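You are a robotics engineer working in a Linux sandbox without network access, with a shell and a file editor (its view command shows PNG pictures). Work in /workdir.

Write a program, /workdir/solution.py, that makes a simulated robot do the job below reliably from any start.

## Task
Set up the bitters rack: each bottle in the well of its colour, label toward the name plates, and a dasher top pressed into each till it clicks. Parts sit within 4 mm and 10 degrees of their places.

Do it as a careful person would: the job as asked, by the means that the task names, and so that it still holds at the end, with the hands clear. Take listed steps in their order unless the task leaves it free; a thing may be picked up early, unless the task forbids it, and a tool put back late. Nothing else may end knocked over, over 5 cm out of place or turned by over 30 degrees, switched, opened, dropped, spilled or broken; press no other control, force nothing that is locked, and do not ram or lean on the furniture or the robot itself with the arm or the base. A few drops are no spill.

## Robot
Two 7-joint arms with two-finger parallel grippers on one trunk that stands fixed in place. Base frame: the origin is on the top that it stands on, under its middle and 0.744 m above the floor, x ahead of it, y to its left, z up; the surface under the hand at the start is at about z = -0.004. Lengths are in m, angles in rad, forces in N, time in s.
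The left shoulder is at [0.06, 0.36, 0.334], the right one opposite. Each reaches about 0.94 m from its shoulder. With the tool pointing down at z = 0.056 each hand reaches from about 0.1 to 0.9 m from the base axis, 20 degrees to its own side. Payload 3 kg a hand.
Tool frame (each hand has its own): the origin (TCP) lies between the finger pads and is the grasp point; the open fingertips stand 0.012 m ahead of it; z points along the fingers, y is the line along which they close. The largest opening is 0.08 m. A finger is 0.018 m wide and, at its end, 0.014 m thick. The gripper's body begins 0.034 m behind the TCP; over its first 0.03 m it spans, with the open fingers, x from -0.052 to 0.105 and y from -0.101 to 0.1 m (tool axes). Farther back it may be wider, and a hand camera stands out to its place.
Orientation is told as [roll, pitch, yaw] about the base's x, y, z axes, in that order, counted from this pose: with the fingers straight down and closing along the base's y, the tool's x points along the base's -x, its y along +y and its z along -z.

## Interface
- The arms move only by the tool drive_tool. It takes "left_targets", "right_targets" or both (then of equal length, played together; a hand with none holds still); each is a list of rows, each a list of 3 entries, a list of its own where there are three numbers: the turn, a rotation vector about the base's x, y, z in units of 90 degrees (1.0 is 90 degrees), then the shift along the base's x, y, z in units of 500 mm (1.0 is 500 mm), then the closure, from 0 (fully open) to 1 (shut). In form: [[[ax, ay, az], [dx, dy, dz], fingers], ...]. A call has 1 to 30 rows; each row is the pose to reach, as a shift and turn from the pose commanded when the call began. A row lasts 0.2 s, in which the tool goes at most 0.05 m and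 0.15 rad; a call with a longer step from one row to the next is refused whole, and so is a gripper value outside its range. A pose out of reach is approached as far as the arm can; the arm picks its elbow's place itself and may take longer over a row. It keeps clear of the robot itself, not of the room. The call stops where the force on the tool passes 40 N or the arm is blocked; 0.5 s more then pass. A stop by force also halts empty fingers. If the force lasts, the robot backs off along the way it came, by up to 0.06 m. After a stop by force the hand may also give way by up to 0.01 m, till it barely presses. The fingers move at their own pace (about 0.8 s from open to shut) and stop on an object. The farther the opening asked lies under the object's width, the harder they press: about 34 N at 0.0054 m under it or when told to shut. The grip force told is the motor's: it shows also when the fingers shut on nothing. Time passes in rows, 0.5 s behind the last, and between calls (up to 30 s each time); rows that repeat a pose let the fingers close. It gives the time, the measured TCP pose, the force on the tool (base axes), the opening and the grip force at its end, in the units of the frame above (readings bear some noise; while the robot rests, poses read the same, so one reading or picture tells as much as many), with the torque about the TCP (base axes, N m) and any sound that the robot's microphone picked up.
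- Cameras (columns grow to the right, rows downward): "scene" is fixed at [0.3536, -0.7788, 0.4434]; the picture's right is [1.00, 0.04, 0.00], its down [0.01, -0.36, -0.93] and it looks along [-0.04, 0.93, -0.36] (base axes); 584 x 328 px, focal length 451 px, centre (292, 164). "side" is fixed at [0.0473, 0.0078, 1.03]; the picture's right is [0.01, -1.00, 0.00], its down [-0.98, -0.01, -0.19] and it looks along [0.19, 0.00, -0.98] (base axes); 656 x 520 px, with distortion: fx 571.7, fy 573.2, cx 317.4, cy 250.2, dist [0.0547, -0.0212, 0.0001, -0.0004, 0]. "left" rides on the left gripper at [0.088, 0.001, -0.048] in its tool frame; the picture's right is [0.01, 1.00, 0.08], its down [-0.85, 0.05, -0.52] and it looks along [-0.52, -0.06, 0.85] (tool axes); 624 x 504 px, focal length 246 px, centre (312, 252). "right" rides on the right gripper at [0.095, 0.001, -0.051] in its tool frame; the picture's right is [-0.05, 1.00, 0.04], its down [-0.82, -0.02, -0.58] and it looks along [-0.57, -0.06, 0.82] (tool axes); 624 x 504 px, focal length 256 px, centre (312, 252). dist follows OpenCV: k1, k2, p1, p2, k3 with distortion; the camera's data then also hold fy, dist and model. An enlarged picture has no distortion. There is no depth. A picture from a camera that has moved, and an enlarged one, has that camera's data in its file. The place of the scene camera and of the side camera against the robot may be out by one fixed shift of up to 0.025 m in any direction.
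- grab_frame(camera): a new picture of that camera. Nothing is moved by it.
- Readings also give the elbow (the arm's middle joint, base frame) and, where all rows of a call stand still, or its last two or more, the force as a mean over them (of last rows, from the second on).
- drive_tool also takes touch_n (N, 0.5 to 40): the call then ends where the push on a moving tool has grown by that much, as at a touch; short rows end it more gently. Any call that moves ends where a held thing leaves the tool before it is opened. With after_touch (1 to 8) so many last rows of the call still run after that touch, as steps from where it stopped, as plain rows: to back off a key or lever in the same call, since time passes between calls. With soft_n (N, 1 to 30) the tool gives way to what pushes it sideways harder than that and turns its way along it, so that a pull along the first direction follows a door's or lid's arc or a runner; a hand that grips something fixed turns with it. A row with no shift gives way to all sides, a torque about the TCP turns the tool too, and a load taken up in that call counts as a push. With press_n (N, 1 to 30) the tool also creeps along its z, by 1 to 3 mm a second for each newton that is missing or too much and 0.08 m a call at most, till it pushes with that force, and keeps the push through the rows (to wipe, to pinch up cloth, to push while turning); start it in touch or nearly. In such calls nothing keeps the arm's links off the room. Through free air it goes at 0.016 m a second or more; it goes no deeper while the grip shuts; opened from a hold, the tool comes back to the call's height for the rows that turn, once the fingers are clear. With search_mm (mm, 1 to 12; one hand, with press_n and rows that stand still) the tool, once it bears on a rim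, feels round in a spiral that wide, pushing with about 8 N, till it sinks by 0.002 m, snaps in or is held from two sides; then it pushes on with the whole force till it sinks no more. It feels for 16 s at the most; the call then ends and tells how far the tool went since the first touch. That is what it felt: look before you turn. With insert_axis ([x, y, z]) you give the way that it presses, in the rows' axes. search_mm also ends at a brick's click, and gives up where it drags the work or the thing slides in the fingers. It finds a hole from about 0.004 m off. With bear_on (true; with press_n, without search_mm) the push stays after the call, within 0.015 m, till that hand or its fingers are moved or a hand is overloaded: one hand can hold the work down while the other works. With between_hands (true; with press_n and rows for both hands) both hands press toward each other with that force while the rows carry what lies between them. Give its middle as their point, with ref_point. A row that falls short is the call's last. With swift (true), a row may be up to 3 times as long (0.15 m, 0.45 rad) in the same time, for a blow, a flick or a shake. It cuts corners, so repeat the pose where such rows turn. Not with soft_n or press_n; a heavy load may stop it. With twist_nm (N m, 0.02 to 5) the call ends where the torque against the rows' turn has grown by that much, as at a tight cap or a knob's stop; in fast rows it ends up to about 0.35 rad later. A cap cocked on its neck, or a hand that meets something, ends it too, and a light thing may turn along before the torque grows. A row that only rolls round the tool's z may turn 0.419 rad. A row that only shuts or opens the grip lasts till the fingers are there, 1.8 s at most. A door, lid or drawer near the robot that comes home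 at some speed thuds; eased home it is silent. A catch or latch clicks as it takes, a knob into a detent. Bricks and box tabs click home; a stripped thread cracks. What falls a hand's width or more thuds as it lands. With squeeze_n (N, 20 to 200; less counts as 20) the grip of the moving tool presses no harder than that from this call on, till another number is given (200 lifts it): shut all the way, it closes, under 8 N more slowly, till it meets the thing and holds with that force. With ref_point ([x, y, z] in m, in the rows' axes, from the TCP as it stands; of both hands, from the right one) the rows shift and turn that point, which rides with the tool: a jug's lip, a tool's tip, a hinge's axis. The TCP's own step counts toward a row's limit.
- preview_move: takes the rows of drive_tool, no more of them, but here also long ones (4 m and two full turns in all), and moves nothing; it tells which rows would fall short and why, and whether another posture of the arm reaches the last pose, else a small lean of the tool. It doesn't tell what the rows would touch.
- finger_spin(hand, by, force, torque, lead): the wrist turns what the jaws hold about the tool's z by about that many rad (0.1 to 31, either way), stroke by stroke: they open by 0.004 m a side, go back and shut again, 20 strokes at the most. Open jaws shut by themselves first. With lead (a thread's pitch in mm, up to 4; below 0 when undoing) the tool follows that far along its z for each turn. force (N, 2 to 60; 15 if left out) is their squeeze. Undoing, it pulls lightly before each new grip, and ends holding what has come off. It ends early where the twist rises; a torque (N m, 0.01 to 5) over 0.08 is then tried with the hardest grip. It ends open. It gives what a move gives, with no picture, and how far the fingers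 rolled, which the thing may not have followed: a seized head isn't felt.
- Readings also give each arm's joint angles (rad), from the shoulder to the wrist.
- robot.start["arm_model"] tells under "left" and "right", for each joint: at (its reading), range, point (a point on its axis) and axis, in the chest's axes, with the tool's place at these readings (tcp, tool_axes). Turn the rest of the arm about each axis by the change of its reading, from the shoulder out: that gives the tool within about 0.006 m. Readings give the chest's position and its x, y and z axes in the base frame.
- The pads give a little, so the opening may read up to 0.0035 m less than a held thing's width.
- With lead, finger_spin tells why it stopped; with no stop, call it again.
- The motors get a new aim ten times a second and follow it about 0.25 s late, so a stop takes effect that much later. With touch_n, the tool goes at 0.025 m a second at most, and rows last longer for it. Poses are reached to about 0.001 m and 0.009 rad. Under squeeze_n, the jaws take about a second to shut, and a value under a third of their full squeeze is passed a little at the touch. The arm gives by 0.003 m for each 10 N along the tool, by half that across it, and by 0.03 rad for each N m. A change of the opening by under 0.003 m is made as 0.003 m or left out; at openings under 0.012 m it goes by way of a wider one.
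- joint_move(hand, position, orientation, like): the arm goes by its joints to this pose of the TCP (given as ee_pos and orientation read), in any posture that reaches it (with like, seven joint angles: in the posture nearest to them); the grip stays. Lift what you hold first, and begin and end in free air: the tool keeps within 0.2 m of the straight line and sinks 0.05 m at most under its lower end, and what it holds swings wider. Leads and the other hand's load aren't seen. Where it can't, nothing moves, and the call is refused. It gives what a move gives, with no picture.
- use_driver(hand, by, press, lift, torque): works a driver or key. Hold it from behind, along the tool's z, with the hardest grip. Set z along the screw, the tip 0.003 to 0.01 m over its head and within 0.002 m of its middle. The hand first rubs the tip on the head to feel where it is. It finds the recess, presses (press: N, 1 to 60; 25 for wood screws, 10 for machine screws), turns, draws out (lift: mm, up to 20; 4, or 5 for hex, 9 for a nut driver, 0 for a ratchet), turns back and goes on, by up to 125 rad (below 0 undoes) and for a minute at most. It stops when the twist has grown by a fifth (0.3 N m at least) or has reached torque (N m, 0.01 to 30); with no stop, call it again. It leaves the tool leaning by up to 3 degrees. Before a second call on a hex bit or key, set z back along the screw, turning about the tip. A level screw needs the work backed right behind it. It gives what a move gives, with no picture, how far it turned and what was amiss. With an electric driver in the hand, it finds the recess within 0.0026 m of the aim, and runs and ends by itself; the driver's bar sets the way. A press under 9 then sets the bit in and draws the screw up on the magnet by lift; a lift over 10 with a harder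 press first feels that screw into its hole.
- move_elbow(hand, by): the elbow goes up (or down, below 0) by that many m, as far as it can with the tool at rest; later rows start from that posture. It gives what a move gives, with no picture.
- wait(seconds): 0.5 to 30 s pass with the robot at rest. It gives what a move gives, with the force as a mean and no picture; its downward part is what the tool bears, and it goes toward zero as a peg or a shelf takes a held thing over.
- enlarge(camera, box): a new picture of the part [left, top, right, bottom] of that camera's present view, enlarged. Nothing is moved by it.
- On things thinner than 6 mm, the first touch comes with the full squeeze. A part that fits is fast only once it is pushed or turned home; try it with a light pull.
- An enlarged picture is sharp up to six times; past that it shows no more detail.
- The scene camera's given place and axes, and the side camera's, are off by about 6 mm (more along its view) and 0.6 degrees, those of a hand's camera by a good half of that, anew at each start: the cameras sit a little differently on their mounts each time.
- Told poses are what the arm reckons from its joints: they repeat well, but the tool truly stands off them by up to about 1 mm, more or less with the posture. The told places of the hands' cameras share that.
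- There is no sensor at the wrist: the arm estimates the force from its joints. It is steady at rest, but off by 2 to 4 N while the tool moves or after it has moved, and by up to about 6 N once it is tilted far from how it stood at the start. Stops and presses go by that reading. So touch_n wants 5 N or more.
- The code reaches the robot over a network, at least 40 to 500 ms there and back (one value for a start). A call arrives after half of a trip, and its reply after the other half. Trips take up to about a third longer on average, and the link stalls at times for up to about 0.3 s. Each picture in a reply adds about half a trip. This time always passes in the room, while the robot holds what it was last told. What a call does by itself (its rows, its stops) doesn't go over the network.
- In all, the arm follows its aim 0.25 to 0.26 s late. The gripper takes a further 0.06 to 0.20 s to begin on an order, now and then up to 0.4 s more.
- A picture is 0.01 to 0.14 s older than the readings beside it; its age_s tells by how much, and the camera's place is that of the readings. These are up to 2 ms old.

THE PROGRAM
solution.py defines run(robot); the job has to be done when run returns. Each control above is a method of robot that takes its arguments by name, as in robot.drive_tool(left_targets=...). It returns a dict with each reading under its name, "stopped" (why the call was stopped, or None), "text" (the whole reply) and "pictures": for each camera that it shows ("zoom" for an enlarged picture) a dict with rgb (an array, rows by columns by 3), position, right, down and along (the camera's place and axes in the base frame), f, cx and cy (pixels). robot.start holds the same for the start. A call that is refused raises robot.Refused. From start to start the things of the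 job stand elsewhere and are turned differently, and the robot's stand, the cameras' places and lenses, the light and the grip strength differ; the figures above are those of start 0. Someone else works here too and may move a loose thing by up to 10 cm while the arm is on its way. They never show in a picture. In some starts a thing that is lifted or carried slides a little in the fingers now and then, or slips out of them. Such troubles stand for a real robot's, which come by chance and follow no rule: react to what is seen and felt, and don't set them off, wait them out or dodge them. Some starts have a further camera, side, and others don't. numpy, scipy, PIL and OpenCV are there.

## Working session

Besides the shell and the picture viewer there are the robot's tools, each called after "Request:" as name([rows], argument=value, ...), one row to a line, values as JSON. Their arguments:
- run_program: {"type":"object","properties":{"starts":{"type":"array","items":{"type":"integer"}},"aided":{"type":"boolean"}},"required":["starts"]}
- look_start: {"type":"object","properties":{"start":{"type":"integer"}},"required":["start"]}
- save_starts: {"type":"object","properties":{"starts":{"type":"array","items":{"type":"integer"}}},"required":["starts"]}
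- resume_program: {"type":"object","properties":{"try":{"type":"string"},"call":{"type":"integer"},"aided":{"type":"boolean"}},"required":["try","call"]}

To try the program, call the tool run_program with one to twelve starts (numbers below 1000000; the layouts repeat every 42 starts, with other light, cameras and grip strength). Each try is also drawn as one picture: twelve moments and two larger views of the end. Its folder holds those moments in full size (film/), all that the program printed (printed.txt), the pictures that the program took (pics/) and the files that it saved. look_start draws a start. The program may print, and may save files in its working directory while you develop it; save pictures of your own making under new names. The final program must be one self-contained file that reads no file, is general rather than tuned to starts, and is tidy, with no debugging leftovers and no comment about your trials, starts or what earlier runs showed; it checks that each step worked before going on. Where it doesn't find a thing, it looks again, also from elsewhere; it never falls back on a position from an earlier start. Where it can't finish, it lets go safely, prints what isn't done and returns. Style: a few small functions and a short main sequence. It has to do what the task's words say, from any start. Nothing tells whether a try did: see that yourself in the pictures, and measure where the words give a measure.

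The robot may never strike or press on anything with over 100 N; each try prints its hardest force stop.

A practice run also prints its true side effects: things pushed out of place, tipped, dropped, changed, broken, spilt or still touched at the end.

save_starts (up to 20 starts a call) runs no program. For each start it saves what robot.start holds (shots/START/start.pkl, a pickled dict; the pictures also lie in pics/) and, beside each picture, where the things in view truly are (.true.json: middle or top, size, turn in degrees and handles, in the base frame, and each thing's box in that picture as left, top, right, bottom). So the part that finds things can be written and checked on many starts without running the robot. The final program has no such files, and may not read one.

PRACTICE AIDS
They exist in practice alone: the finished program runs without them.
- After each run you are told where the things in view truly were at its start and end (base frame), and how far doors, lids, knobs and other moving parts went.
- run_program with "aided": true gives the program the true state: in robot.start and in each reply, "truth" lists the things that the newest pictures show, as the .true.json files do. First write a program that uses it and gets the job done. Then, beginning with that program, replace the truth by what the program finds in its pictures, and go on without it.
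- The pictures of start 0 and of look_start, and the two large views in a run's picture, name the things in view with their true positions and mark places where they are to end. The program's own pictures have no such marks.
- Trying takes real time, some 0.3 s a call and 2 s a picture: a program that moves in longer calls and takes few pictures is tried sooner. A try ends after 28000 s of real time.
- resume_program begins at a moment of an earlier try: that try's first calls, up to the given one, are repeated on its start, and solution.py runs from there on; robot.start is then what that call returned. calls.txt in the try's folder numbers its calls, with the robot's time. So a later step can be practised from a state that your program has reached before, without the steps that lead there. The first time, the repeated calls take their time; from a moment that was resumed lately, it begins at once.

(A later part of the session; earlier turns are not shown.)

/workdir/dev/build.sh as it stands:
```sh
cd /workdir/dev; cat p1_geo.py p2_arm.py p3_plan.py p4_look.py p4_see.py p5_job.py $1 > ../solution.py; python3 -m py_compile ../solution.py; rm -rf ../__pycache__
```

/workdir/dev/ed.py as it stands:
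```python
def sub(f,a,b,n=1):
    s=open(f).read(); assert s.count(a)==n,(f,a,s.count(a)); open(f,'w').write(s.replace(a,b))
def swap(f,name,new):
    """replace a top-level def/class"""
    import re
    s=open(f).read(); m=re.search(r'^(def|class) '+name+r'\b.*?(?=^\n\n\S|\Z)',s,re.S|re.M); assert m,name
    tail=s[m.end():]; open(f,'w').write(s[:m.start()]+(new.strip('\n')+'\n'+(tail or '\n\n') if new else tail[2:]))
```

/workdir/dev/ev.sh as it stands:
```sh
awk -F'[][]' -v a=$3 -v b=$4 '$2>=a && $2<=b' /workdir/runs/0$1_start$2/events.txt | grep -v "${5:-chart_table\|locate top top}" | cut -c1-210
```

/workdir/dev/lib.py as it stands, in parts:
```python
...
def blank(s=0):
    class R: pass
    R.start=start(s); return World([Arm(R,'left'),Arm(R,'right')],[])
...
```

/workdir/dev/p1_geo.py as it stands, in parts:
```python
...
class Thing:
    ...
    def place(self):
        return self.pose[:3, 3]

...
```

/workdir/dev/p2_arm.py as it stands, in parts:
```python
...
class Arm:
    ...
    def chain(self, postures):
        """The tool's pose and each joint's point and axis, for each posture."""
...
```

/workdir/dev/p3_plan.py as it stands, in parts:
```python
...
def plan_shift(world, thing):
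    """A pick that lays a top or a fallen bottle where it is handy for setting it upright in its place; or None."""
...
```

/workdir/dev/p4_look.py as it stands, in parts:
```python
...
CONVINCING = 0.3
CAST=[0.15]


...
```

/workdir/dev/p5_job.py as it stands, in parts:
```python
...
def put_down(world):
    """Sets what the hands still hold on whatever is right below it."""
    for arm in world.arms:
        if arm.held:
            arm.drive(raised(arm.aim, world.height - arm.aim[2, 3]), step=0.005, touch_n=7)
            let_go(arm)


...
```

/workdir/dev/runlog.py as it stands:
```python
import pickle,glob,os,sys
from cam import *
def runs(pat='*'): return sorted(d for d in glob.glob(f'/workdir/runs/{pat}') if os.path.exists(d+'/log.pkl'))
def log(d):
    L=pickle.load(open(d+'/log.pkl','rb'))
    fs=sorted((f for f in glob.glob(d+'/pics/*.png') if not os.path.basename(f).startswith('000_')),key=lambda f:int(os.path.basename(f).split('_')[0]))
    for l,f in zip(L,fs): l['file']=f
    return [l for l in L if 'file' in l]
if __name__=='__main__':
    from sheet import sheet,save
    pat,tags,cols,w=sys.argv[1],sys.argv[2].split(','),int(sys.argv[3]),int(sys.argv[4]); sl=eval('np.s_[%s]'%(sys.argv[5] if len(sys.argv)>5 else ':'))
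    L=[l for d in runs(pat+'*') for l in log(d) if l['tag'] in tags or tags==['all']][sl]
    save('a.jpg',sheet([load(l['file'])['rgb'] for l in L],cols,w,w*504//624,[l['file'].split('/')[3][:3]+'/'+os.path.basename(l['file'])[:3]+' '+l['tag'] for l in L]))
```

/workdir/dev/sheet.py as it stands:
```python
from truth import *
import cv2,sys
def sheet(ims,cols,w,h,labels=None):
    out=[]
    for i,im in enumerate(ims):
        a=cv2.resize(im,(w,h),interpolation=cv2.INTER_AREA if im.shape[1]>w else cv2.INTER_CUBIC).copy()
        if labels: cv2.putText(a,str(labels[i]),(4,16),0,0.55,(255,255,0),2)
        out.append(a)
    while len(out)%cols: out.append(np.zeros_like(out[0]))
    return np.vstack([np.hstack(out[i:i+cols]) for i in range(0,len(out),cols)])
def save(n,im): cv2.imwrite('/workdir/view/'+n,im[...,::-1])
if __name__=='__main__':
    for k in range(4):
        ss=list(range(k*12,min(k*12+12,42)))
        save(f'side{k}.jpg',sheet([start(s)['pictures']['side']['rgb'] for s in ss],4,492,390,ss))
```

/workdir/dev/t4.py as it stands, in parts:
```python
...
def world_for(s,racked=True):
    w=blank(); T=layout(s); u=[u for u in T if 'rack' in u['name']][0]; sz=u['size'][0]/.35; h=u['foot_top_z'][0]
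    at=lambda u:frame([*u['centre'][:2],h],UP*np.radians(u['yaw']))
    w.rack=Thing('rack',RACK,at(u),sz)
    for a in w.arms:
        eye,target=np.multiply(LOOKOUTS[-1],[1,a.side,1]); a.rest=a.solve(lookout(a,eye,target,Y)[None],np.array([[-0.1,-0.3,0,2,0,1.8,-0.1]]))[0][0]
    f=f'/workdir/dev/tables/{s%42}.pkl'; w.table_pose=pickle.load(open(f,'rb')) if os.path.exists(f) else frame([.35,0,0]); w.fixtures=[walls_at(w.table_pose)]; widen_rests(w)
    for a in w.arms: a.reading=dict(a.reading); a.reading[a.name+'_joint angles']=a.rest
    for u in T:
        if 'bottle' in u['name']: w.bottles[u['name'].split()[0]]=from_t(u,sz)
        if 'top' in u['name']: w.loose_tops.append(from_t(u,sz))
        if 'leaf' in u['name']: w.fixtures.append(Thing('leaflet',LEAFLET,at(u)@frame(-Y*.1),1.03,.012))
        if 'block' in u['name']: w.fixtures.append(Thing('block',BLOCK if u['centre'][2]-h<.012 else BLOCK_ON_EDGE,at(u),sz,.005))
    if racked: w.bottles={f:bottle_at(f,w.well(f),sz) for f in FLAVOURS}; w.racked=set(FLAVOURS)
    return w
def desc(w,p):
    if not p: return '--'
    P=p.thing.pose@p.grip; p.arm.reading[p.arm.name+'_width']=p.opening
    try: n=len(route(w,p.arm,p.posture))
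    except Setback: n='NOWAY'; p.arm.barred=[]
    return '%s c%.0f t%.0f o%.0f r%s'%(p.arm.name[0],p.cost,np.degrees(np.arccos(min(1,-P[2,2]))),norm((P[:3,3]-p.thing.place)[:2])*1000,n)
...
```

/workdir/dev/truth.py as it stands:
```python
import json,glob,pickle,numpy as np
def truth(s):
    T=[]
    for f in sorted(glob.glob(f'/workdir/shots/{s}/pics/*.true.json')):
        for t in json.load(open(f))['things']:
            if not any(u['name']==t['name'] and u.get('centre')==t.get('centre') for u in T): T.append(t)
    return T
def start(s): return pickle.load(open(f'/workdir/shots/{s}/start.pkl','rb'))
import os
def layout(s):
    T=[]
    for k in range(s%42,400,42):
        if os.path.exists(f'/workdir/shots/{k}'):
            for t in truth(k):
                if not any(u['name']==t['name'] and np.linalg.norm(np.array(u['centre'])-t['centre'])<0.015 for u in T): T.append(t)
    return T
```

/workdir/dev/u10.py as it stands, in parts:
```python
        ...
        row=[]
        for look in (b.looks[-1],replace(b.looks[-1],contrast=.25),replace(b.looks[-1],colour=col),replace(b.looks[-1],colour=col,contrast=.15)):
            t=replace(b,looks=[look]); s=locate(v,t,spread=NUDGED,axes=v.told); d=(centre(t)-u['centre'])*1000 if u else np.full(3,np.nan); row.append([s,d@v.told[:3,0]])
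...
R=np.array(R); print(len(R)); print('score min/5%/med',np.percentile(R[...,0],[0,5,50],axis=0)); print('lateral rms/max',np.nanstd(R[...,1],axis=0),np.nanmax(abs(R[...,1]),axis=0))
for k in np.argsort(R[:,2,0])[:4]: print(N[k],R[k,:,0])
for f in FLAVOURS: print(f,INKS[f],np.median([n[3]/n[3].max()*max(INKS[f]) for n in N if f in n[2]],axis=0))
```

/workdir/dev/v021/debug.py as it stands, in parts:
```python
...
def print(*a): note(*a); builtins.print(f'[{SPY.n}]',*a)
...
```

```bash
cd /workdir/dev; cat > /tmp/e.py <<'E'
import sys; sys.path.insert(0,'/workdir/dev')
from ed import *
sub('p4_look.py','CAST=[0.15]\n','')
sub('p4_look.py','CAST[0]','0.2')
sub('u10.py',',replace(b.looks[-1],contrast=.25),replace(b.looks[-1],colour=col),replace(b.looks[-1],colour=col,contrast=.15))',',replace(b.looks[-1],contrast=.15))')
sub('u10.py','R[:,2,0]','R[:,0,0]')
E
python3 /tmp/e.py; cat > u12.py <<'E'
from t4 import *
for s,c in ((24,(.098,-.462)),(9,(.08,-.014)),(12,(.121,-.248)),(8,(.125,-.241)),(13,(.164,-.424)),(21,(.024,-.213)),(23,(.098,-.242)),(33,(.158,-.259))):
    w=world_for(s); t=min(w.loose_tops,key=lambda t:norm(t.place[:2]-c)); w.loose_tops=[t]; t0=time.time()
    o=[plan_shift(w,t) for k in range(3)]
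    print(s,[desc(w,p) for p in o],o[0] and o[0].posture,'%.0fs'%(time.time()-t0))
E
(OMP_NUM_THREADS=1 timeout 570 python3 u10.py | head -6 & OMP_NUM_THREADS=1 timeout 570 python3 u12.py; wait)
```

```text
60
score min/5%/med [[0.58 0.62]
 [0.62 0.65]
 [0.72 0.72]]
lateral rms/max [0.5 0.5] [1.15 1.15]
('32', 520, 'lavender bottle', array([56., 30., 62.])) [0.58 0.74]
24 ['r c24 t24 o28 r1', 'r c25 t24 o28 r1', 'r c25 t24 o28 r1'] [-1.35  0.48  0.45  2.66  2.67 -0.52  0.41] 12s
9 ['r c18 t24 o23 r2', 'r c18 t24 o23 r2', 'r c18 t24 o23 r2'] [ 0.38  0.53  0.9   2.5  -0.36  0.75 -2.42] 13s
12 ['l c16 t27 o24 r2', 'l c16 t27 o24 r2', 'l c17 t27 o24 r2'] [ 0.67  0.73  0.65  2.08  0.13  0.41 -1.62] 16s
8 ['l c18 t25 o23 r2', 'l c18 t25 o0 r2', 'l c18 t25 o0 r2'] [ 1.63  0.54 -0.23  2.36 -0.46 -0.2   0.54] 18s
13 ['r c25 t22 o23 r1', 'r c25 t22 o23 r1', 'r c25 t22 o23 r1'] [-0.46  0.44 -0.59  2.73 -2.5  -0.52 -0.46] 9s
21 ['l c15 t25 o0 r2', 'l c15 t18 o0 r2', 'l c15 t18 o0 r2'] [ 1.64  0.56 -0.16  2.34 -0.75 -0.25  0.57] 19s
23 ['l c21 t25 o23 r2', 'l c21 t25 o23 r2', 'l c21 t25 o23 r2'] [ 1.67  0.54 -0.24  2.36 -0.51 -0.2   0.58] 13s
33 ['l c15 t25 o0 r2', 'l c14 t25 o0 r2', 'l c15 t25 o0 r2'] [ 0.69  0.74  0.63  2.12 -0.08  0.2  -1.07] 21s
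```

```bash
cd /workdir/dev; grep -n "WITHIN_REACH\|ROOM\b" p?_*.py; sh build.sh debug.py; python3 -m pyflakes ../solution.py 2>&1 | head
```

```text
python3.13: No module named pyflakes
```

Request:
run_program(starts=[33,34,35,36,37,38,39,40,41,24,30,17], aided=true)

```text
start 33: the program ran to its end; ended at 1059 s after 522 calls; force stops 0; side effects: none; picture: runs/022_start33/film.png
truly, at the start (base frame, m): bitters rack middle [0.434, -0.015, 0.015], turned -84.0 degrees; orange bitters bottle middle [0.31, 0.243, 0.048], turned -176.0 degrees; celery bitters bottle middle [0.487, -0.273, 0.048], turned -44.0 degrees; cherry bitters bottle middle [0.249, 0.269, 0.048], turned 111.0 degrees; lemon bitters bottle middle [0.278, 0.369, 0.048], turned -146.0 degrees; lavender bitters bottle middle [0.378, -0.276, 0.048], turned -103.0 degrees; dasher top middle [0.392, 0.206, 0.007], turned -13.0 degrees; dasher top middle [0.306, 0.1, 0.007], turned -27.0 degrees; dasher top middle [0.531, -0.033, 0.007], turned 69.0 degrees; dasher top middle [0.158, -0.259, 0.007], turned -131.0 degrees; dasher top middle [0.172, -0.111, 0.007], turned 24.0 degrees; leaflet middle [0.676, -0.09, 0.122], turned -86.0 degrees
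truly, at the end (base frame, m): bitters rack middle [0.434, -0.015, 0.015], turned -84.0 degrees; orange bitters bottle middle [0.433, 0.124, 0.061], turned -84.0 degrees; celery bitters bottle middle [0.44, 0.055, 0.061], turned -84.0 degrees; cherry bitters bottle middle [0.447, -0.013, 0.061], turned -83.0 degrees; lemon bitters bottle middle [0.455, -0.082, 0.061], turned -84.0 degrees; lavender bitters bottle middle [0.462, -0.15, 0.061], turned -83.0 degrees; dasher top middle [0.44, 0.055, 0.121], turned 56.0 degrees; dasher top middle [0.455, -0.082, 0.121], turned -71.0 degrees; dasher top middle [0.447, -0.013, 0.121], turned 112.0 degrees; dasher top middle [0.462, -0.15, 0.121], turned -2.0 degrees; dasher top middle [0.433, 0.124, 0.121], turned 57.0 degrees
[307] Setback: the top is not where it was.
[522] real 1404 cpu 249

start 34: the program ran to its end; ended at 1106 s after 576 calls; force stops 0; side effects: none; picture: runs/022_start34/film.png
truly, at the start (base frame, m): bitters rack middle [0.428, -0.036, 0.013], turned 99.0 degrees; orange bitters bottle middle [0.364, 0.304, 0.045], turned 76.0 degrees; celery bitters bottle middle [0.161, -0.022, 0.045], turned -38.0 degrees; cherry bitters bottle middle [0.294, 0.295, 0.045], turned -158.0 degrees; lemon bitters bottle middle [0.043, 0.222, 0.045], turned -90.0 degrees; lavender bitters bottle middle [0.331, -0.399, 0.045], turned -133.0 degrees; dasher top middle [0.346, -0.129, 0.005], turned 103.0 degrees; dasher top middle [0.214, 0.108, 0.005], turned 40.0 degrees; dasher top middle [0.221, 0.261, 0.005], turned 142.0 degrees; dasher top middle [0.166, -0.19, 0.004], turned -21.0 degrees; dasher top middle [0.141, 0.074, 0.005], turned -155.0 degrees; leaflet middle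 [0.645, 0.049, 0.134], turned -84.0 degrees
truly, at the end (base frame, m): bitters rack middle [0.428, -0.036, 0.013], turned 99.0 degrees; orange bitters bottle middle [0.436, -0.173, 0.058], turned 98.0 degrees; celery bitters bottle middle [0.426, -0.105, 0.058], turned 98.0 degrees; cherry bitters bottle middle [0.415, -0.038, 0.058], turned 98.0 degrees; lemon bitters bottle middle [0.405, 0.029, 0.058], turned 98.0 degrees; lavender bitters bottle middle [0.394, 0.096, 0.058], turned 99.0 degrees; dasher top middle [0.436, -0.173, 0.117], turned 17.0 degrees; dasher top middle [0.394, 0.096, 0.117], turned -16.0 degrees; dasher top middle [0.405, 0.029, 0.117], turned 76.0 degrees; dasher top middle [0.415, -0.038, 0.117], turned -50.0 degrees; dasher top middle [0.426, -0.105, 0.117], turned -14.0 degrees
[576] real 1424 cpu 266

start 35: the program ran to its end; ended at 899 s after 428 calls; force stops 0; side effects: none; picture: runs/022_start35/film.png
truly, at the start (base frame, m): bitters rack middle [0.473, 0.031, 0.014], turned 113.0 degrees; orange bitters bottle middle [0.377, 0.346, 0.048], turned -11.0 degrees; celery bitters bottle middle [0.255, 0.065, 0.048], turned -172.0 degrees; cherry bitters bottle middle [0.189, -0.064, 0.048], turned 54.0 degrees; lemon bitters bottle middle [0.319, -0.295, 0.048], turned 48.0 degrees; lavender bitters bottle middle [0.562, 0.249, 0.048], turned -72.0 degrees; dasher top middle [0.447, -0.262, 0.006], turned 87.0 degrees; dasher top middle [0.315, 0.185, 0.006], turned -180.0 degrees; dasher top middle [0.341, -0.138, 0.006], turned 153.0 degrees; dasher top middle [0.476, -0.32, 0.006], turned 4.0 degrees; dasher top middle [0.351, -0.001, 0.006], turned 46.0 degrees; leaflet middle [0.723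, -0.093, 0.119], turned -93.0 degrees
truly, at the end (base frame, m): bitters rack middle [0.473, 0.031, 0.014], turned 113.0 degrees; orange bitters bottle middle [0.516, -0.106, 0.062], turned 112.0 degrees; celery bitters bottle middle [0.488, -0.039, 0.062], turned 113.0 degrees; cherry bitters bottle middle [0.461, 0.026, 0.062], turned 112.0 degrees; lemon bitters bottle middle [0.434, 0.092, 0.062], turned 112.0 degrees; lavender bitters bottle middle [0.406, 0.155, 0.062], turned 114.0 degrees; dasher top middle [0.516, -0.106, 0.123], turned -67.0 degrees; dasher top middle [0.406, 0.155, 0.123], turned 53.0 degrees; dasher top middle [0.434, 0.092, 0.123], turned 32.0 degrees; dasher top middle [0.461, 0.026, 0.123], turned 22.0 degrees; dasher top middle [0.488, -0.039, 0.123], turned -5.0 degrees
[428] real 1199 cpu 176

start 36: the program ran to its end; ended at 896 s after 430 calls; force stops 0; side effects: none; picture: runs/022_start36/film.png
truly, at the start (base frame, m): bitters rack middle [0.436, 0.225, 0.017], turned 94.0 degrees; orange bitters bottle middle [0.19, 0.533, 0.05], turned 142.0 degrees; celery bitters bottle middle [0.299, -0.094, 0.05], turned -57.0 degrees; cherry bitters bottle middle [0.328, 0.391, 0.05], turned 146.0 degrees; lemon bitters bottle middle [0.299, 0.311, 0.05], turned 168.0 degrees; lavender bitters bottle middle [0.247, -0.128, 0.05], turned 94.0 degrees; dasher top middle [0.487, 0.527, 0.008], turned -52.0 degrees; dasher top middle [0.216, 0.181, 0.008], turned -53.0 degrees; dasher top middle [0.168, 0.067, 0.008], turned 63.0 degrees; dasher top middle [0.385, -0.033, 0.008], turned -146.0 degrees; dasher top middle [0.195, -0.023, 0.008], turned 106.0 degrees; leaflet middle [0.666, 0.135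, 0.12], turned -91.0 degrees; dasher block middle [0.287, 0.156, 0.006], turned -92.0 degrees
truly, at the end (base frame, m): bitters rack middle [0.436, 0.225, 0.017], turned 94.0 degrees; orange bitters bottle middle [0.433, 0.084, 0.063], turned 95.0 degrees; celery bitters bottle middle [0.428, 0.154, 0.063], turned 94.0 degrees; cherry bitters bottle middle [0.422, 0.224, 0.063], turned 95.0 degrees; lemon bitters bottle middle [0.417, 0.294, 0.063], turned 93.0 degrees; lavender bitters bottle middle [0.412, 0.362, 0.063], turned 94.0 degrees; dasher top middle [0.422, 0.224, 0.124], turned 13.0 degrees; dasher top middle [0.412, 0.362, 0.124], turned 74.0 degrees; dasher top middle [0.417, 0.294, 0.124], turned 4.0 degrees; dasher top middle [0.428, 0.154, 0.124], turned -13.0 degrees; dasher top middle [0.433, 0.084, 0.124], turned -56.0 degrees
[430] real 1097 cpu 154

start 37: the program ran to its end; ended at 950 s after 480 calls; force stops 0; side effects: none; picture: runs/022_start37/film.png
truly, at the start (base frame, m): bitters rack middle [0.407, 0.036, 0.011], turned -85.0 degrees; orange bitters bottle middle [0.185, 0.015, 0.044], turned -172.0 degrees; celery bitters bottle middle [0.333, 0.377, 0.044], turned 125.0 degrees; cherry bitters bottle middle [0.322, -0.184, 0.044], turned 178.0 degrees; lemon bitters bottle middle [0.097, -0.082, 0.044], turned 152.0 degrees; lavender bitters bottle middle [0.084, 0.08, 0.044], turned -61.0 degrees; dasher top middle [0.235, 0.113, 0.002], turned 170.0 degrees; dasher top middle [0.41, -0.202, 0.002], turned -175.0 degrees; dasher top middle [0.198, -0.159, 0.002], turned 150.0 degrees; dasher top middle [0.127, -0.008, 0.002], turned -162.0 degrees; dasher top middle [0.306, 0.157, 0.002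], turned -141.0 degrees; leaflet middle [0.658, 0.009, 0.117], turned -83.0 degrees
truly, at the end (base frame, m): bitters rack middle [0.407, 0.036, 0.011], turned -85.0 degrees; orange bitters bottle middle [0.407, 0.176, 0.057], turned -85.0 degrees; celery bitters bottle middle [0.415, 0.108, 0.057], turned -85.0 degrees; cherry bitters bottle middle [0.42, 0.038, 0.057], turned -85.0 degrees; lemon bitters bottle middle [0.427, -0.032, 0.057], turned -85.0 degrees; lavender bitters bottle middle [0.434, -0.102, 0.057], turned -86.0 degrees; dasher top middle [0.427, -0.032, 0.117], turned -44.0 degrees; dasher top middle [0.407, 0.176, 0.117], turned 56.0 degrees; dasher top middle [0.42, 0.038, 0.117], turned -35.0 degrees; dasher top middle [0.434, -0.102, 0.117], turned -46.0 degrees; dasher top middle [0.415, 0.108, 0.117], turned 46.0 degrees
[480] real 1347 cpu 233

start 38: the program ran to its end; ended at 809 s after 445 calls; force stops 0; side effects: none; picture: runs/022_start38/film.png
truly, at the start (base frame, m): bitters rack middle [0.402, 0.071, 0.017], turned 95.0 degrees; orange bitters bottle middle [0.251, 0.351, 0.051], turned -40.0 degrees; celery bitters bottle middle [0.135, -0.043, 0.051], turned 3.0 degrees; cherry bitters bottle middle [0.361, -0.283, 0.051], turned 12.0 degrees; lemon bitters bottle middle [0.046, 0.147, 0.051], turned 120.0 degrees; lavender bitters bottle middle [0.017, -0.102, 0.051], turned 40.0 degrees; dasher top middle [0.214, 0.263, 0.009], turned -69.0 degrees; dasher top middle [0.121, 0.054, 0.009], turned 132.0 degrees; dasher top middle [0.264, 0.164, 0.009], turned -176.0 degrees; dasher top middle [0.239, 0.09, 0.009], turned 136.0 degrees; dasher top middle [0.146, -0.159, 0.009], turned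 99.0 degrees; leaflet middle [0.622, 0.038, 0.136], turned -87.0 degrees
truly, at the end (base frame, m): bitters rack middle [0.402, 0.071, 0.017], turned 95.0 degrees; orange bitters bottle middle [0.402, -0.074, 0.065], turned 95.0 degrees; celery bitters bottle middle [0.395, -0.003, 0.065], turned 95.0 degrees; cherry bitters bottle middle [0.388, 0.07, 0.065], turned 96.0 degrees; lemon bitters bottle middle [0.382, 0.141, 0.065], turned 96.0 degrees; lavender bitters bottle middle [0.374, 0.213, 0.065], turned 96.0 degrees; dasher top middle [0.395, -0.003, 0.127], turned -32.0 degrees; dasher top middle [0.382, 0.141, 0.127], turned -59.0 degrees; dasher top middle [0.402, -0.074, 0.127], turned -47.0 degrees; dasher top middle [0.374, 0.213, 0.127], turned 75.0 degrees; dasher top middle [0.388, 0.07, 0.127], turned -35.0 degrees
[444] real 1114 cpu 156

start 39: the program ran to its end; ended at 826 s after 465 calls; force stops 0; side effects: none; picture: runs/022_start39/film.png
truly, at the start (base frame, m): bitters rack middle [0.413, 0.109, 0.01], turned 89.0 degrees; orange bitters bottle middle [0.3, 0.215, 0.043], turned -43.0 degrees; celery bitters bottle middle [0.192, 0.236, 0.043], turned -35.0 degrees; cherry bitters bottle middle [0.388, -0.139, 0.043], turned 174.0 degrees; lemon bitters bottle middle [0.294, 0.319, 0.043], turned 25.0 degrees; lavender bitters bottle middle [0.514, -0.139, 0.043], turned -83.0 degrees; dasher top middle [0.203, -0.052, 0.002], turned -49.0 degrees; dasher top middle [0.436, -0.177, 0.002], turned -120.0 degrees; dasher top middle [0.338, -0.228, 0.002], turned -145.0 degrees; dasher top middle [0.207, 0.048, 0.002], turned -47.0 degrees; dasher top middle [0.238, -0.108, 0.002], turned -152.0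 degrees; leaflet middle [0.698, 0.044, 0.125], turned -89.0 degrees
truly, at the end (base frame, m): bitters rack middle [0.413, 0.109, 0.01], turned 89.0 degrees; orange bitters bottle middle [0.397, -0.031, 0.057], turned 89.0 degrees; celery bitters bottle middle [0.399, 0.04, 0.057], turned 89.0 degrees; cherry bitters bottle middle [0.401, 0.11, 0.057], turned 89.0 degrees; lemon bitters bottle middle [0.402, 0.179, 0.057], turned 89.0 degrees; lavender bitters bottle middle [0.403, 0.25, 0.057], turned 87.0 degrees; dasher top middle [0.403, 0.25, 0.117], turned 59.0 degrees; dasher top middle [0.401, 0.11, 0.117], turned -1.0 degrees; dasher top middle [0.399, 0.04, 0.117], turned 150.0 degrees; dasher top middle [0.397, -0.031, 0.117], turned -42.0 degrees; dasher top middle [0.402, 0.179, 0.117], turned -1.0 degrees
[377] Setback: the top left the fingers.
[465] real 1085 cpu 149

start 40: the program ran to its end; ended at 791 s after 466 calls; force stops 0; side effects: none; picture: runs/022_start40/film.png
truly, at the start (base frame, m): bitters rack middle [0.511, -0.178, 0.018], turned 115.0 degrees; orange bitters bottle middle [0.368, 0.07, 0.051], turned -48.0 degrees; celery bitters bottle middle [0.335, -0.309, 0.051], turned 20.0 degrees; cherry bitters bottle middle [0.397, -0.181, 0.051], turned -8.0 degrees; lemon bitters bottle middle [0.332, 0.34, 0.051], turned 122.0 degrees; lavender bitters bottle middle [0.343, -0.023, 0.051], turned 73.0 degrees; dasher top middle [0.236, -0.139, 0.009], turned 64.0 degrees; dasher top middle [0.434, 0.152, 0.009], turned 152.0 degrees; dasher top middle [0.198, 0.051, 0.009], turned 8.0 degrees; dasher top middle [0.184, -0.197, 0.009], turned -130.0 degrees; dasher top middle [0.433, -0.399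, 0.009], turned 19.0 degrees; leaflet middle [0.704, 0.004, 0.137], turned -78.0 degrees; dasher block middle [0.303, -0.141, 0.02], turned -78.0 degrees
truly, at the end (base frame, m): bitters rack middle [0.511, -0.178, 0.018], turned 115.0 degrees; orange bitters bottle middle [0.557, -0.311, 0.064], turned 114.0 degrees; celery bitters bottle middle [0.528, -0.247, 0.064], turned 115.0 degrees; cherry bitters bottle middle [0.498, -0.184, 0.064], turned 114.0 degrees; lemon bitters bottle middle [0.469, -0.12, 0.064], turned 115.0 degrees; lavender bitters bottle middle [0.44, -0.057, 0.064], turned 115.0 degrees; dasher top middle [0.528, -0.247, 0.125], turned 89.0 degrees; dasher top middle [0.557, -0.311, 0.125], turned -64.0 degrees; dasher top middle [0.498, -0.184, 0.125], turned 65.0 degrees; dasher top middle [0.469, -0.12, 0.125], turned 17.0 degrees; dasher top middle [0.44, -0.057, 0.125], turned 83.0 degrees
[466] real 1049 cpu 141

start 41: the program ran to its end; ended at 859 s after 461 calls; force stops 0; side effects: none; picture: runs/022_start41/film.png
truly, at the start (base frame, m): bitters rack middle [0.424, -0.136, 0.017], turned -104.0 degrees; orange bitters bottle middle [0.19, -0.476, 0.05], turned -34.0 degrees; celery bitters bottle middle [0.217, -0.411, 0.05], turned 60.0 degrees; cherry bitters bottle middle [0.395, 0.184, 0.05], turned 75.0 degrees; lemon bitters bottle middle [0.256, 0.257, 0.05], turned -84.0 degrees; lavender bitters bottle middle [0.54, -0.165, 0.05], turned 81.0 degrees; dasher top middle [0.153, 0.091, 0.009], turned -70.0 degrees; dasher top middle [0.559, -0.382, 0.009], turned -166.0 degrees; dasher top middle [0.298, -0.355, 0.009], turned -108.0 degrees; dasher top middle [0.312, -0.04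, 0.009], turned 125.0 degrees; dasher top middle [0.371, -0.427, 0.009], turned 171.0 degrees; leaflet middle [0.718, -0.217, 0.125], turned -92.0 degrees
truly, at the end (base frame, m): bitters rack middle [0.424, -0.136, 0.017], turned -103.0 degrees; orange bitters bottle middle [0.468, -0.005, 0.063], turned -104.0 degrees; celery bitters bottle middle [0.452, -0.073, 0.063], turned -103.0 degrees; cherry bitters bottle middle [0.437, -0.139, 0.063], turned -104.0 degrees; lemon bitters bottle middle [0.42, -0.206, 0.063], turned -105.0 degrees; lavender bitters bottle middle [0.405, -0.273, 0.063], turned -106.0 degrees; dasher top middle [0.437, -0.139, 0.122], turned 39.0 degrees; dasher top middle [0.42, -0.206, 0.122], turned -24.0 degrees; dasher top middle [0.405, -0.273, 0.122], turned -49.0 degrees; dasher top middle [0.468, -0.005, 0.122], turned 56.0 degrees; dasher top middle [0.452, -0.073, 0.122], turned -40.0 degrees
[461] real 1216 cpu 171

start 24: the program ran to its end; ended at 996 s after 542 calls; force stops 0; side effects: none; picture: runs/022_start24/film.png
truly, at the start (base frame, m): bitters rack middle [0.418, -0.215, 0.013], turned -79.0 degrees; orange bitters bottle middle [0.369, 0.04, 0.046], turned 83.0 degrees; celery bitters bottle middle [0.298, -0.433, 0.046], turned 72.0 degrees; cherry bitters bottle middle [0.447, 0.141, 0.046], turned 29.0 degrees; lemon bitters bottle middle [0.142, -0.013, 0.046], turned -141.0 degrees; lavender bitters bottle middle [0.397, -0.549, 0.046], turned 132.0 degrees; dasher top middle [0.148, -0.145, 0.004], turned 83.0 degrees; dasher top middle [0.098, -0.462, 0.004], turned 132.0 degrees; dasher top middle [0.237, 0.076, 0.004], turned 154.0 degrees; dasher top middle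 [0.219, -0.054, 0.004], turned 49.0 degrees; dasher top middle [0.361, -0.469, 0.004], turned 18.0 degrees; leaflet middle [0.644, -0.238, 0.137], turned -95.0 degrees
truly, at the end (base frame, m): bitters rack middle [0.418, -0.215, 0.013], turned -79.0 degrees; orange bitters bottle middle [0.406, -0.075, 0.059], turned -80.0 degrees; celery bitters bottle middle [0.418, -0.143, 0.059], turned -80.0 degrees; cherry bitters bottle middle [0.432, -0.212, 0.059], turned -80.0 degrees; lemon bitters bottle middle [0.444, -0.28, 0.059], turned -80.0 degrees; lavender bitters bottle middle [0.458, -0.348, 0.059], turned -79.0 degrees; dasher top middle [0.406, -0.075, 0.119], turned 41.0 degrees; dasher top middle [0.09, -0.456, 0.004], turned -171.0 degrees; dasher top middle [0.418, -0.143, 0.119], turned 10.0 degrees; dasher top middle [0.432, -0.212, 0.119], turned 58.0 degrees; dasher top middle [0.458, -0.348, 0.119], turned -89.0 degrees
[360] Setback: the fingers did not get round the top.
[413] Setback: no further top is in sight and within reach.
[430] Setback: no further top is in sight and within reach.
[449] Setback: no further top is in sight and within reach.
[467] Setback: no further top is in sight and within reach.
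[485] Setback: no further top is in sight and within reach.
[504] Setback: no further top is in sight and within reach.
[522] Setback: no further top is in sight and within reach.
[540] Setback: no further top is in sight and within reach.
[542] Not done: the lemon bottle has no top clicked in.
[542] real 1246 cpu 222

start 30: the program ran to its end; ended at 966 s after 518 calls; force stops 0; side effects: none; picture: runs/022_start30/film.png
truly, at the start (base frame, m): bitters rack middle [0.396, -0.043, 0.013], turned -67.0 degrees; orange bitters bottle middle [0.173, -0.062, 0.046], turned -150.0 degrees; celery bitters bottle middle [0.335, 0.255, 0.046], turned -160.0 degrees; cherry bitters bottle middle [0.169, -0.5, 0.046], turned -171.0 degrees; lemon bitters bottle middle [0.15, -0.196, 0.046], turned -67.0 degrees; lavender bitters bottle middle [0.403, -0.312, 0.046], turned 42.0 degrees; dasher top middle [0.23, -0.104, 0.005], turned -154.0 degrees; dasher top middle [0.257, 0.019, 0.005], turned -72.0 degrees; dasher top middle [0.348, -0.562, 0.005], turned -131.0 degrees; dasher top middle [0.404, -0.516, 0.005], turned -100.0 degrees; dasher top middle [0.357, -0.385, 0.005], turned 61.0 degrees; leaflet middle [0.666, -0.123, 0.121], turned -77.0 degrees; dasher block middle [0.26, -0.257, 0.002], turned -80.0 degrees
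truly, at the end (base frame, m): bitters rack middle [0.396, -0.043, 0.013], turned -67.0 degrees; orange bitters bottle middle [0.354, 0.09, 0.06], turned -67.0 degrees; celery bitters bottle middle [0.382, 0.026, 0.06], turned -67.0 degrees; cherry bitters bottle middle [0.408, -0.038, 0.06], turned -66.0 degrees; lemon bitters bottle middle [0.435, -0.102, 0.06], turned -68.0 degrees; lavender bitters bottle middle [0.464, -0.167, 0.06], turned -68.0 degrees; dasher top middle [0.354, 0.09, 0.12], turned 42.0 degrees; dasher top middle [0.435, -0.102, 0.12], turned -21.0 degrees; dasher top middle [0.408, -0.038, 0.12], turned -27.0 degrees; dasher top middle [0.382, 0.026, 0.12], turned 23.0 degrees; dasher top middle [0.464, -0.167, 0.12], turned -59.0 degrees
[386] Setback: the top left the fingers.
[404] Setback: no camera gets near the top.
[518] real 1290 cpu 204

start 17: the program ran to its end; ended at 875 s after 468 calls; force stops 0; side effects: none; picture: runs/022_start17/film.png
truly, at the start (base frame, m): bitters rack middle [0.401, -0.18, 0.013], turned -70.0 degrees; orange bitters bottle middle [0.24, -0.473, 0.044], turned -79.0 degrees; celery bitters bottle middle [0.198, 0.193, 0.044], turned 92.0 degrees; cherry bitters bottle middle [0.339, -0.601, 0.044], turned 174.0 degrees; lemon bitters bottle middle [0.321, 0.115, 0.044], turned 94.0 degrees; lavender bitters bottle middle [0.203, -0.065, 0.044], turned 126.0 degrees; dasher top middle [0.334, -0.45, 0.005], turned -97.0 degrees; dasher top middle [0.231, -0.156, 0.005], turned -49.0 degrees; dasher top middle [0.469, -0.07, 0.005], turned 148.0 degrees; dasher top middle [0.534, -0.357, 0.004], turned 32.0 degrees; dasher top middle [0.377, -0.414, 0.005], turned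 -96.0 degrees; leaflet middle [0.617, -0.068, 0.117], turned -80.0 degrees; dasher block middle [0.279, -0.295, 0.002], turned -64.0 degrees
truly, at the end (base frame, m): bitters rack middle [0.401, -0.18, 0.013], turned -70.0 degrees; orange bitters bottle middle [0.368, -0.05, 0.057], turned -71.0 degrees; celery bitters bottle middle [0.392, -0.113, 0.057], turned -70.0 degrees; cherry bitters bottle middle [0.413, -0.176, 0.057], turned -71.0 degrees; lemon bitters bottle middle [0.436, -0.237, 0.057], turned -70.0 degrees; lavender bitters bottle middle [0.459, -0.302, 0.057], turned -70.0 degrees; dasher top middle [0.413, -0.176, 0.114], turned -29.0 degrees; dasher top middle [0.459, -0.302, 0.114], turned -71.0 degrees; dasher top middle [0.368, -0.05, 0.114], turned 50.0 degrees; dasher top middle [0.392, -0.113, 0.114], turned 28.0 degrees; dasher top middle [0.436, -0.237, 0.114], turned -40.0 degrees
[468] real 1252 cpu 197
```

```bash
cd /workdir/dev; mkdir -p v022; cp p?_*.py debug.py v022/; sh ev.sh 22 24 345 362; sed -n 352,361p ../runs/022_start24/calls.txt; grep -h "REFUSED\|omething\|s far as\|posture" ../runs/022*/events.txt | cut -c1-200; sh ev.sh 22 30 380 425 xxx; OMP_NUM_THREADS=1 python3 - <<'E'
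from lib import *
for s,lo,hi in ((24,340,390),(30,380,425)):
  for l in log(f'/workdir/runs/022_start{s}'):
    if lo<l['call']<hi and l['tag']!='survey': print(l['call'],l['tag'],l['guess'][:3,3],[(f[2][:3,3].round(3).tolist(),f[2][:3,2]) for f in l['fits']])
E
```

```text
[347] locate put_top top 0.78 [2.6 0.7 0. ] [0. 0. 0.]
[347] plan top [ 0.098 -0.462  0.005] right [-1.2   0.47  0.48  2.7   2.57 -0.52  0.42]
[355] locate re_top top 0.66 [ 0.9 -0.6  0. ] [-0.   0.  -0.1]
[360] Setback: the fingers did not get round the top.
[361] ! drive_tool right  {'s far as the arm can': 'row 4 (row 4: joint 5, 6 at its end (1 is at the shoulder); short by 0.008 m and 0.0 rad)'}
352 636.0 s joint_move
353 638.5 s joint_move
354 640.3 s joint_move
355 640.5 s enlarge
356 641.5 s drive_tool
357 644.2 s drive_tool
358 645.4 s drive_tool
359 646.7 s drive_tool
360 648.1 s drive_tool
361 650.3 s drive_tool
[161] ! joint_move right  {'posture': ([0.42, -0.01, 0.12, 2.6, -0.29, 0.75, -0.62], [0.105, -0.01, 0.435, 2.601, -0.281, 0.752, -0.627])}
[126] ! joint_move right  {'posture': ([0.62, -0.0, 0.04, 2.62, -0.87, 0.71, -0.88], [0.262, -0.003, 0.403, 2.618, -0.866, 0.705, -0.88])}
[361] ! drive_tool right  {'s far as the arm can': 'row 4 (row 4: joint 5, 6 at its end (1 is at the shoulder); short by 0.008 m and 0.0 rad)'}
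[259] ! joint_move right  {'posture': ([0.3, -0.02, 0.16, 1.9, 0.62, 1.76, -2.25], [-0.052, -0.023, 0.506, 1.895, 0.623, 1.768, -2.251])}
[300] ! joint_move right  {'posture': ([0.77, -0.02, -1.1, 2.76, 2.18, 0.15, 0.69], [0.344, -0.014, -0.675, 2.77, 2.168, 0.159, 0.705])}
[65] ! joint_move left  {'posture': ([0.69, -0.02, 0.05, 2.42, -0.31, 1.3, -1.96], [0.361, -0.024, 0.379, 2.423, -0.307, 1.299, -1.96])}
[285] ! joint_move right  {'posture': ([-0.69, -0.01, 0.18, 2.55, 0.88, 1.08, 0.66], [-0.155, -0.012, -0.353, 2.555, 0.873, 1.075, 0.661])}
[307] ! joint_move left  {'posture': ([0.47, 0.03, 0.05, 2.59, 1.49, 1.01, 0.11], [0.155, 0.033, 0.363, 2.588, 1.487, 0.997, 0.108])}
[192] REFUSED joint_move it found no way there; nothing moved [ 0.32  0.39  1.28  2.48 -0.65  0.65 -2.41] [0.059, 0.213, 0.909, 2.342, -0.464, 0.988, -1.876]
[91] ! joint_move left  {'posture': ([0.61, 0.03, 0.28, 2.48, -0.0, 1.49, 1.19], [0.297, 0.03, 0.599, 2.478, -0.005, 1.487, 1.192])}
[326] ! joint_move left  {'posture': ([0.31, -0.02, 0.31, 2.22, -0.65, 1.76, -0.32], [0.634, -0.016, -0.005, 2.224, -0.654, 1.758, -0.319])}
[369] ! joint_move right  {'posture': ([-0.57, -0.02, 0.2, 2.58, 0.92, 1.05, 0.66], [-0.187, -0.017, -0.176, 2.578, 0.918, 1.042, 0.67])}
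[399] ! joint_move right  {'posture': ([0.39, -0.0, -0.2, 2.56, -0.88, 1.07, -0.65], [0.028, -0.005, 0.159, 2.56, -0.885, 1.07, -0.646])}
[113] ! joint_move right  {'posture': ([0.62, -0.02, 0.21, 2.49, -1.16, 0.84, -0.93], [0.297, -0.021, 0.525, 2.492, -1.155, 0.834, -0.939])}
[382] fetch top l c6.2 w20.7 tilt 45
[386] ! drive_tool left stopped in row 7 (left hand): the held thing left the tool; the commanded pose is now the  {'heard': 'thud'}
[386] Setback: the top left the fingers.
[401] chart_table {'rack': 6.3, 'leaflet': 13.2, 'block': [7.6, 6.4], 'lavender': [3.2, 2.1], 'lemon': [5.2, 3.2], 'cherry': [1.7, 1.1], 'celery': [4.1, 2.7], 'orange': [4.5, 2.3], 'tops': [2.3, 0.5, 0.3]}
[404] locate top top 0.77 [1.6 5.1 0. ] [ 0.  -0.  89.2]
[404] Setback: no camera gets near the top.
[420] chart_table {'rack': 6.1, 'leaflet': 13.0, 'block': [7.6, 6.1], 'lavender': [3.2, 2.1], 'lemon': [5.2, 3.2], 'cherry': [1.7, 1.1], 'celery': [4.1, 2.7], 'orange': [4.5, 2.3], 'tops': [2.4, 0.3]}
[424] locate top top 0.76 [1.8 1.4 0. ] [ 0.  -0.  89.2]
[424] plan top [0.582 0.293 0.005] left [ 0.26  0.44 -0.08  2.5   0.15 -0.12  0.02]
342 held_top [ 0.1  -0.46  0.  ] [([0.419, -0.145, 0.147], array([0., 0., 1.])), ([0.419, -0.145, 0.147], array([-0.02,  0.  ,  1.  ])), ([0.419, -0.144, 0.007], array([ 0., -0.,  1.]))]
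347 put_top [ 0.42 -0.14  0.12] [([0.421, -0.143, 0.12], array([0., 0., 1.]))]
355 re_top [ 0.1  -0.46  0.  ] [([0.099, -0.462, 0.005], array([-0.66,  0.75,  0.  ]))]
381 top [ 0.09 -0.47  0.  ] [([0.09, -0.456, 0.005], array([-0.19,  0.98,  0.  ]))]
385 press_top [ 0.41 -0.08  0.12] [([0.406, -0.075, 0.121], array([0., 0., 1.]))]
389 press_top [ 0.41 -0.08  0.12] [([0.406, -0.075, 0.121], array([0., 0., 1.]))]
404 top [0.58 0.29 0.  ] [([0.582, 0.293, 0.005], array([0.01, 1.  , 0.  ]))]
424 top [0.58 0.29 0.  ] [([0.582, 0.293, 0.005], array([0.01, 1.  , 0.  ]))]
```

```bash
cd /workdir/dev; cat > u13.py <<'E'
from lib import *
import re,glob
for r in runs('01[89]*')+runs('02*'):
    E=open(r+'/events.txt').read().split('\n'); L=None
    for i,l in enumerate(E):
        if 'left the fingers' in l:
            f=[x for x in E[:i] if ' fetch ' in x or ' plan ' in x]; pl=[x for x in f if ' plan ' in x][-1]; n=int(l[1:l.index(']')]); L=L or log(r)
            re_=[x for x in L if x['tag'].startswith('re_') and x['call']<n][-1]; nm='dasher top' if 'top' in l else l.split()[3]
            before=np.array([u['centre'] for x in L if x['call']<=n and x['call']>n-250 for u in x['truth'] or [] if nm in u['name']])
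            after={tuple(np.round(u['centre'],2).tolist())+(u['tilt'],) for x in L if n<x['call']<n+22 and x['tag']=='survey' for u in x['truth'] or [] if nm in u['name'] and norm(before-u['centre'],axis=1).min()>.002}
            print(r[-11:],n-re_['call'],re.findall(r'row \d+',E[i-1]),'thud' in E[i-1],nm[-6:],re_['guess'][:2,3],list(after)[:2])
w=blank(24); P=w.arms[1].chain(np.array([[-1.2,0.47,0.48,2.7,2.57,-0.52,0.42]]))[0][0]; print(P,np.degrees(np.arcsin(P[:3,1]@[-.66,.75,0])))
E
OMP_NUM_THREADS=1 python3 u13.py
```

```text
/018_start5 5 [] False er top [0.46 0.28] [(0.45, -0.18, 0.01, 91)]
/018_start9 4 ['row 4'] False vender [ 0.29 -0.15] [(0.24, -0.19, 0.01, 90)]
/018_start9 4 ['row 4'] False vender [ 0.5  -0.38] [(0.45, -0.36, 0.01, 90)]
/018_start9 5 [] False vender [0.25 0.42] [(0.36, 0.4, 0.01, 90)]
/018_start9 5 [] False er top [ 0.08 -0.01] [(0.19, 0.1, 0.0, 91)]
020_start13 25 ['row 6'] True er top [0.47 0.39] [(0.52, 0.58, 0.01, 91)]
020_start19 6 ['row 8'] True er top [0.53 0.23] [(0.55, 0.08, 0.0, 91)]
021_start22 19 ['row 13'] True er top [ 0.53 -0.25] [(0.44, -0.36, 0.0, 91)]
021_start26 4 ['row 4'] False orange [ 0.21 -0.17] []
021_start26 25 [] False er top [0.28 0.05] [(0.4, -0.15, 0.01, 91)]
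021_start26 6 ['row 5'] False er top [0.34 0.21] [(0.49, 0.24, 0.01, 91)]
021_start28 4 ['row 4'] False celery [ 0.12 -0.18] [(0.12, -0.18, 0.05, 0)]
021_start30 4 ['row 4'] False celery [0.33 0.25] []
021_start31 8 ['row 6'] False er top [0.51 0.24] [(0.39, 0.27, 0.0, 91)]
021_start32 6 ['row 13'] True er top [ 0.42 -0.41] [(0.6, -0.23, 0.01, 62)]
021_start32 13 ['row 4'] True er top [ 0.44 -0.36] [(0.5, -0.17, 0.01, 91)]
021_start32 6 ['row 1'] False er top [ 0.4  -0.33] [(0.39, -0.3, 0.01, 91)]
022_start30 8 ['row 7'] True er top [0.36 0.37] [(0.58, 0.29, 0.0, 91)]
022_start39 6 ['row 4'] True er top [ 0.47 -0.36] [(0.46, -0.43, 0.0, 91)]
[[ 0.77 -0.54 -0.35  0.14]
 [-0.49 -0.84  0.22 -0.49]
 [-0.41  0.   -0.91  0.05]
 [ 0.    0.    0.    1.  ]] -15.887535431083144
```

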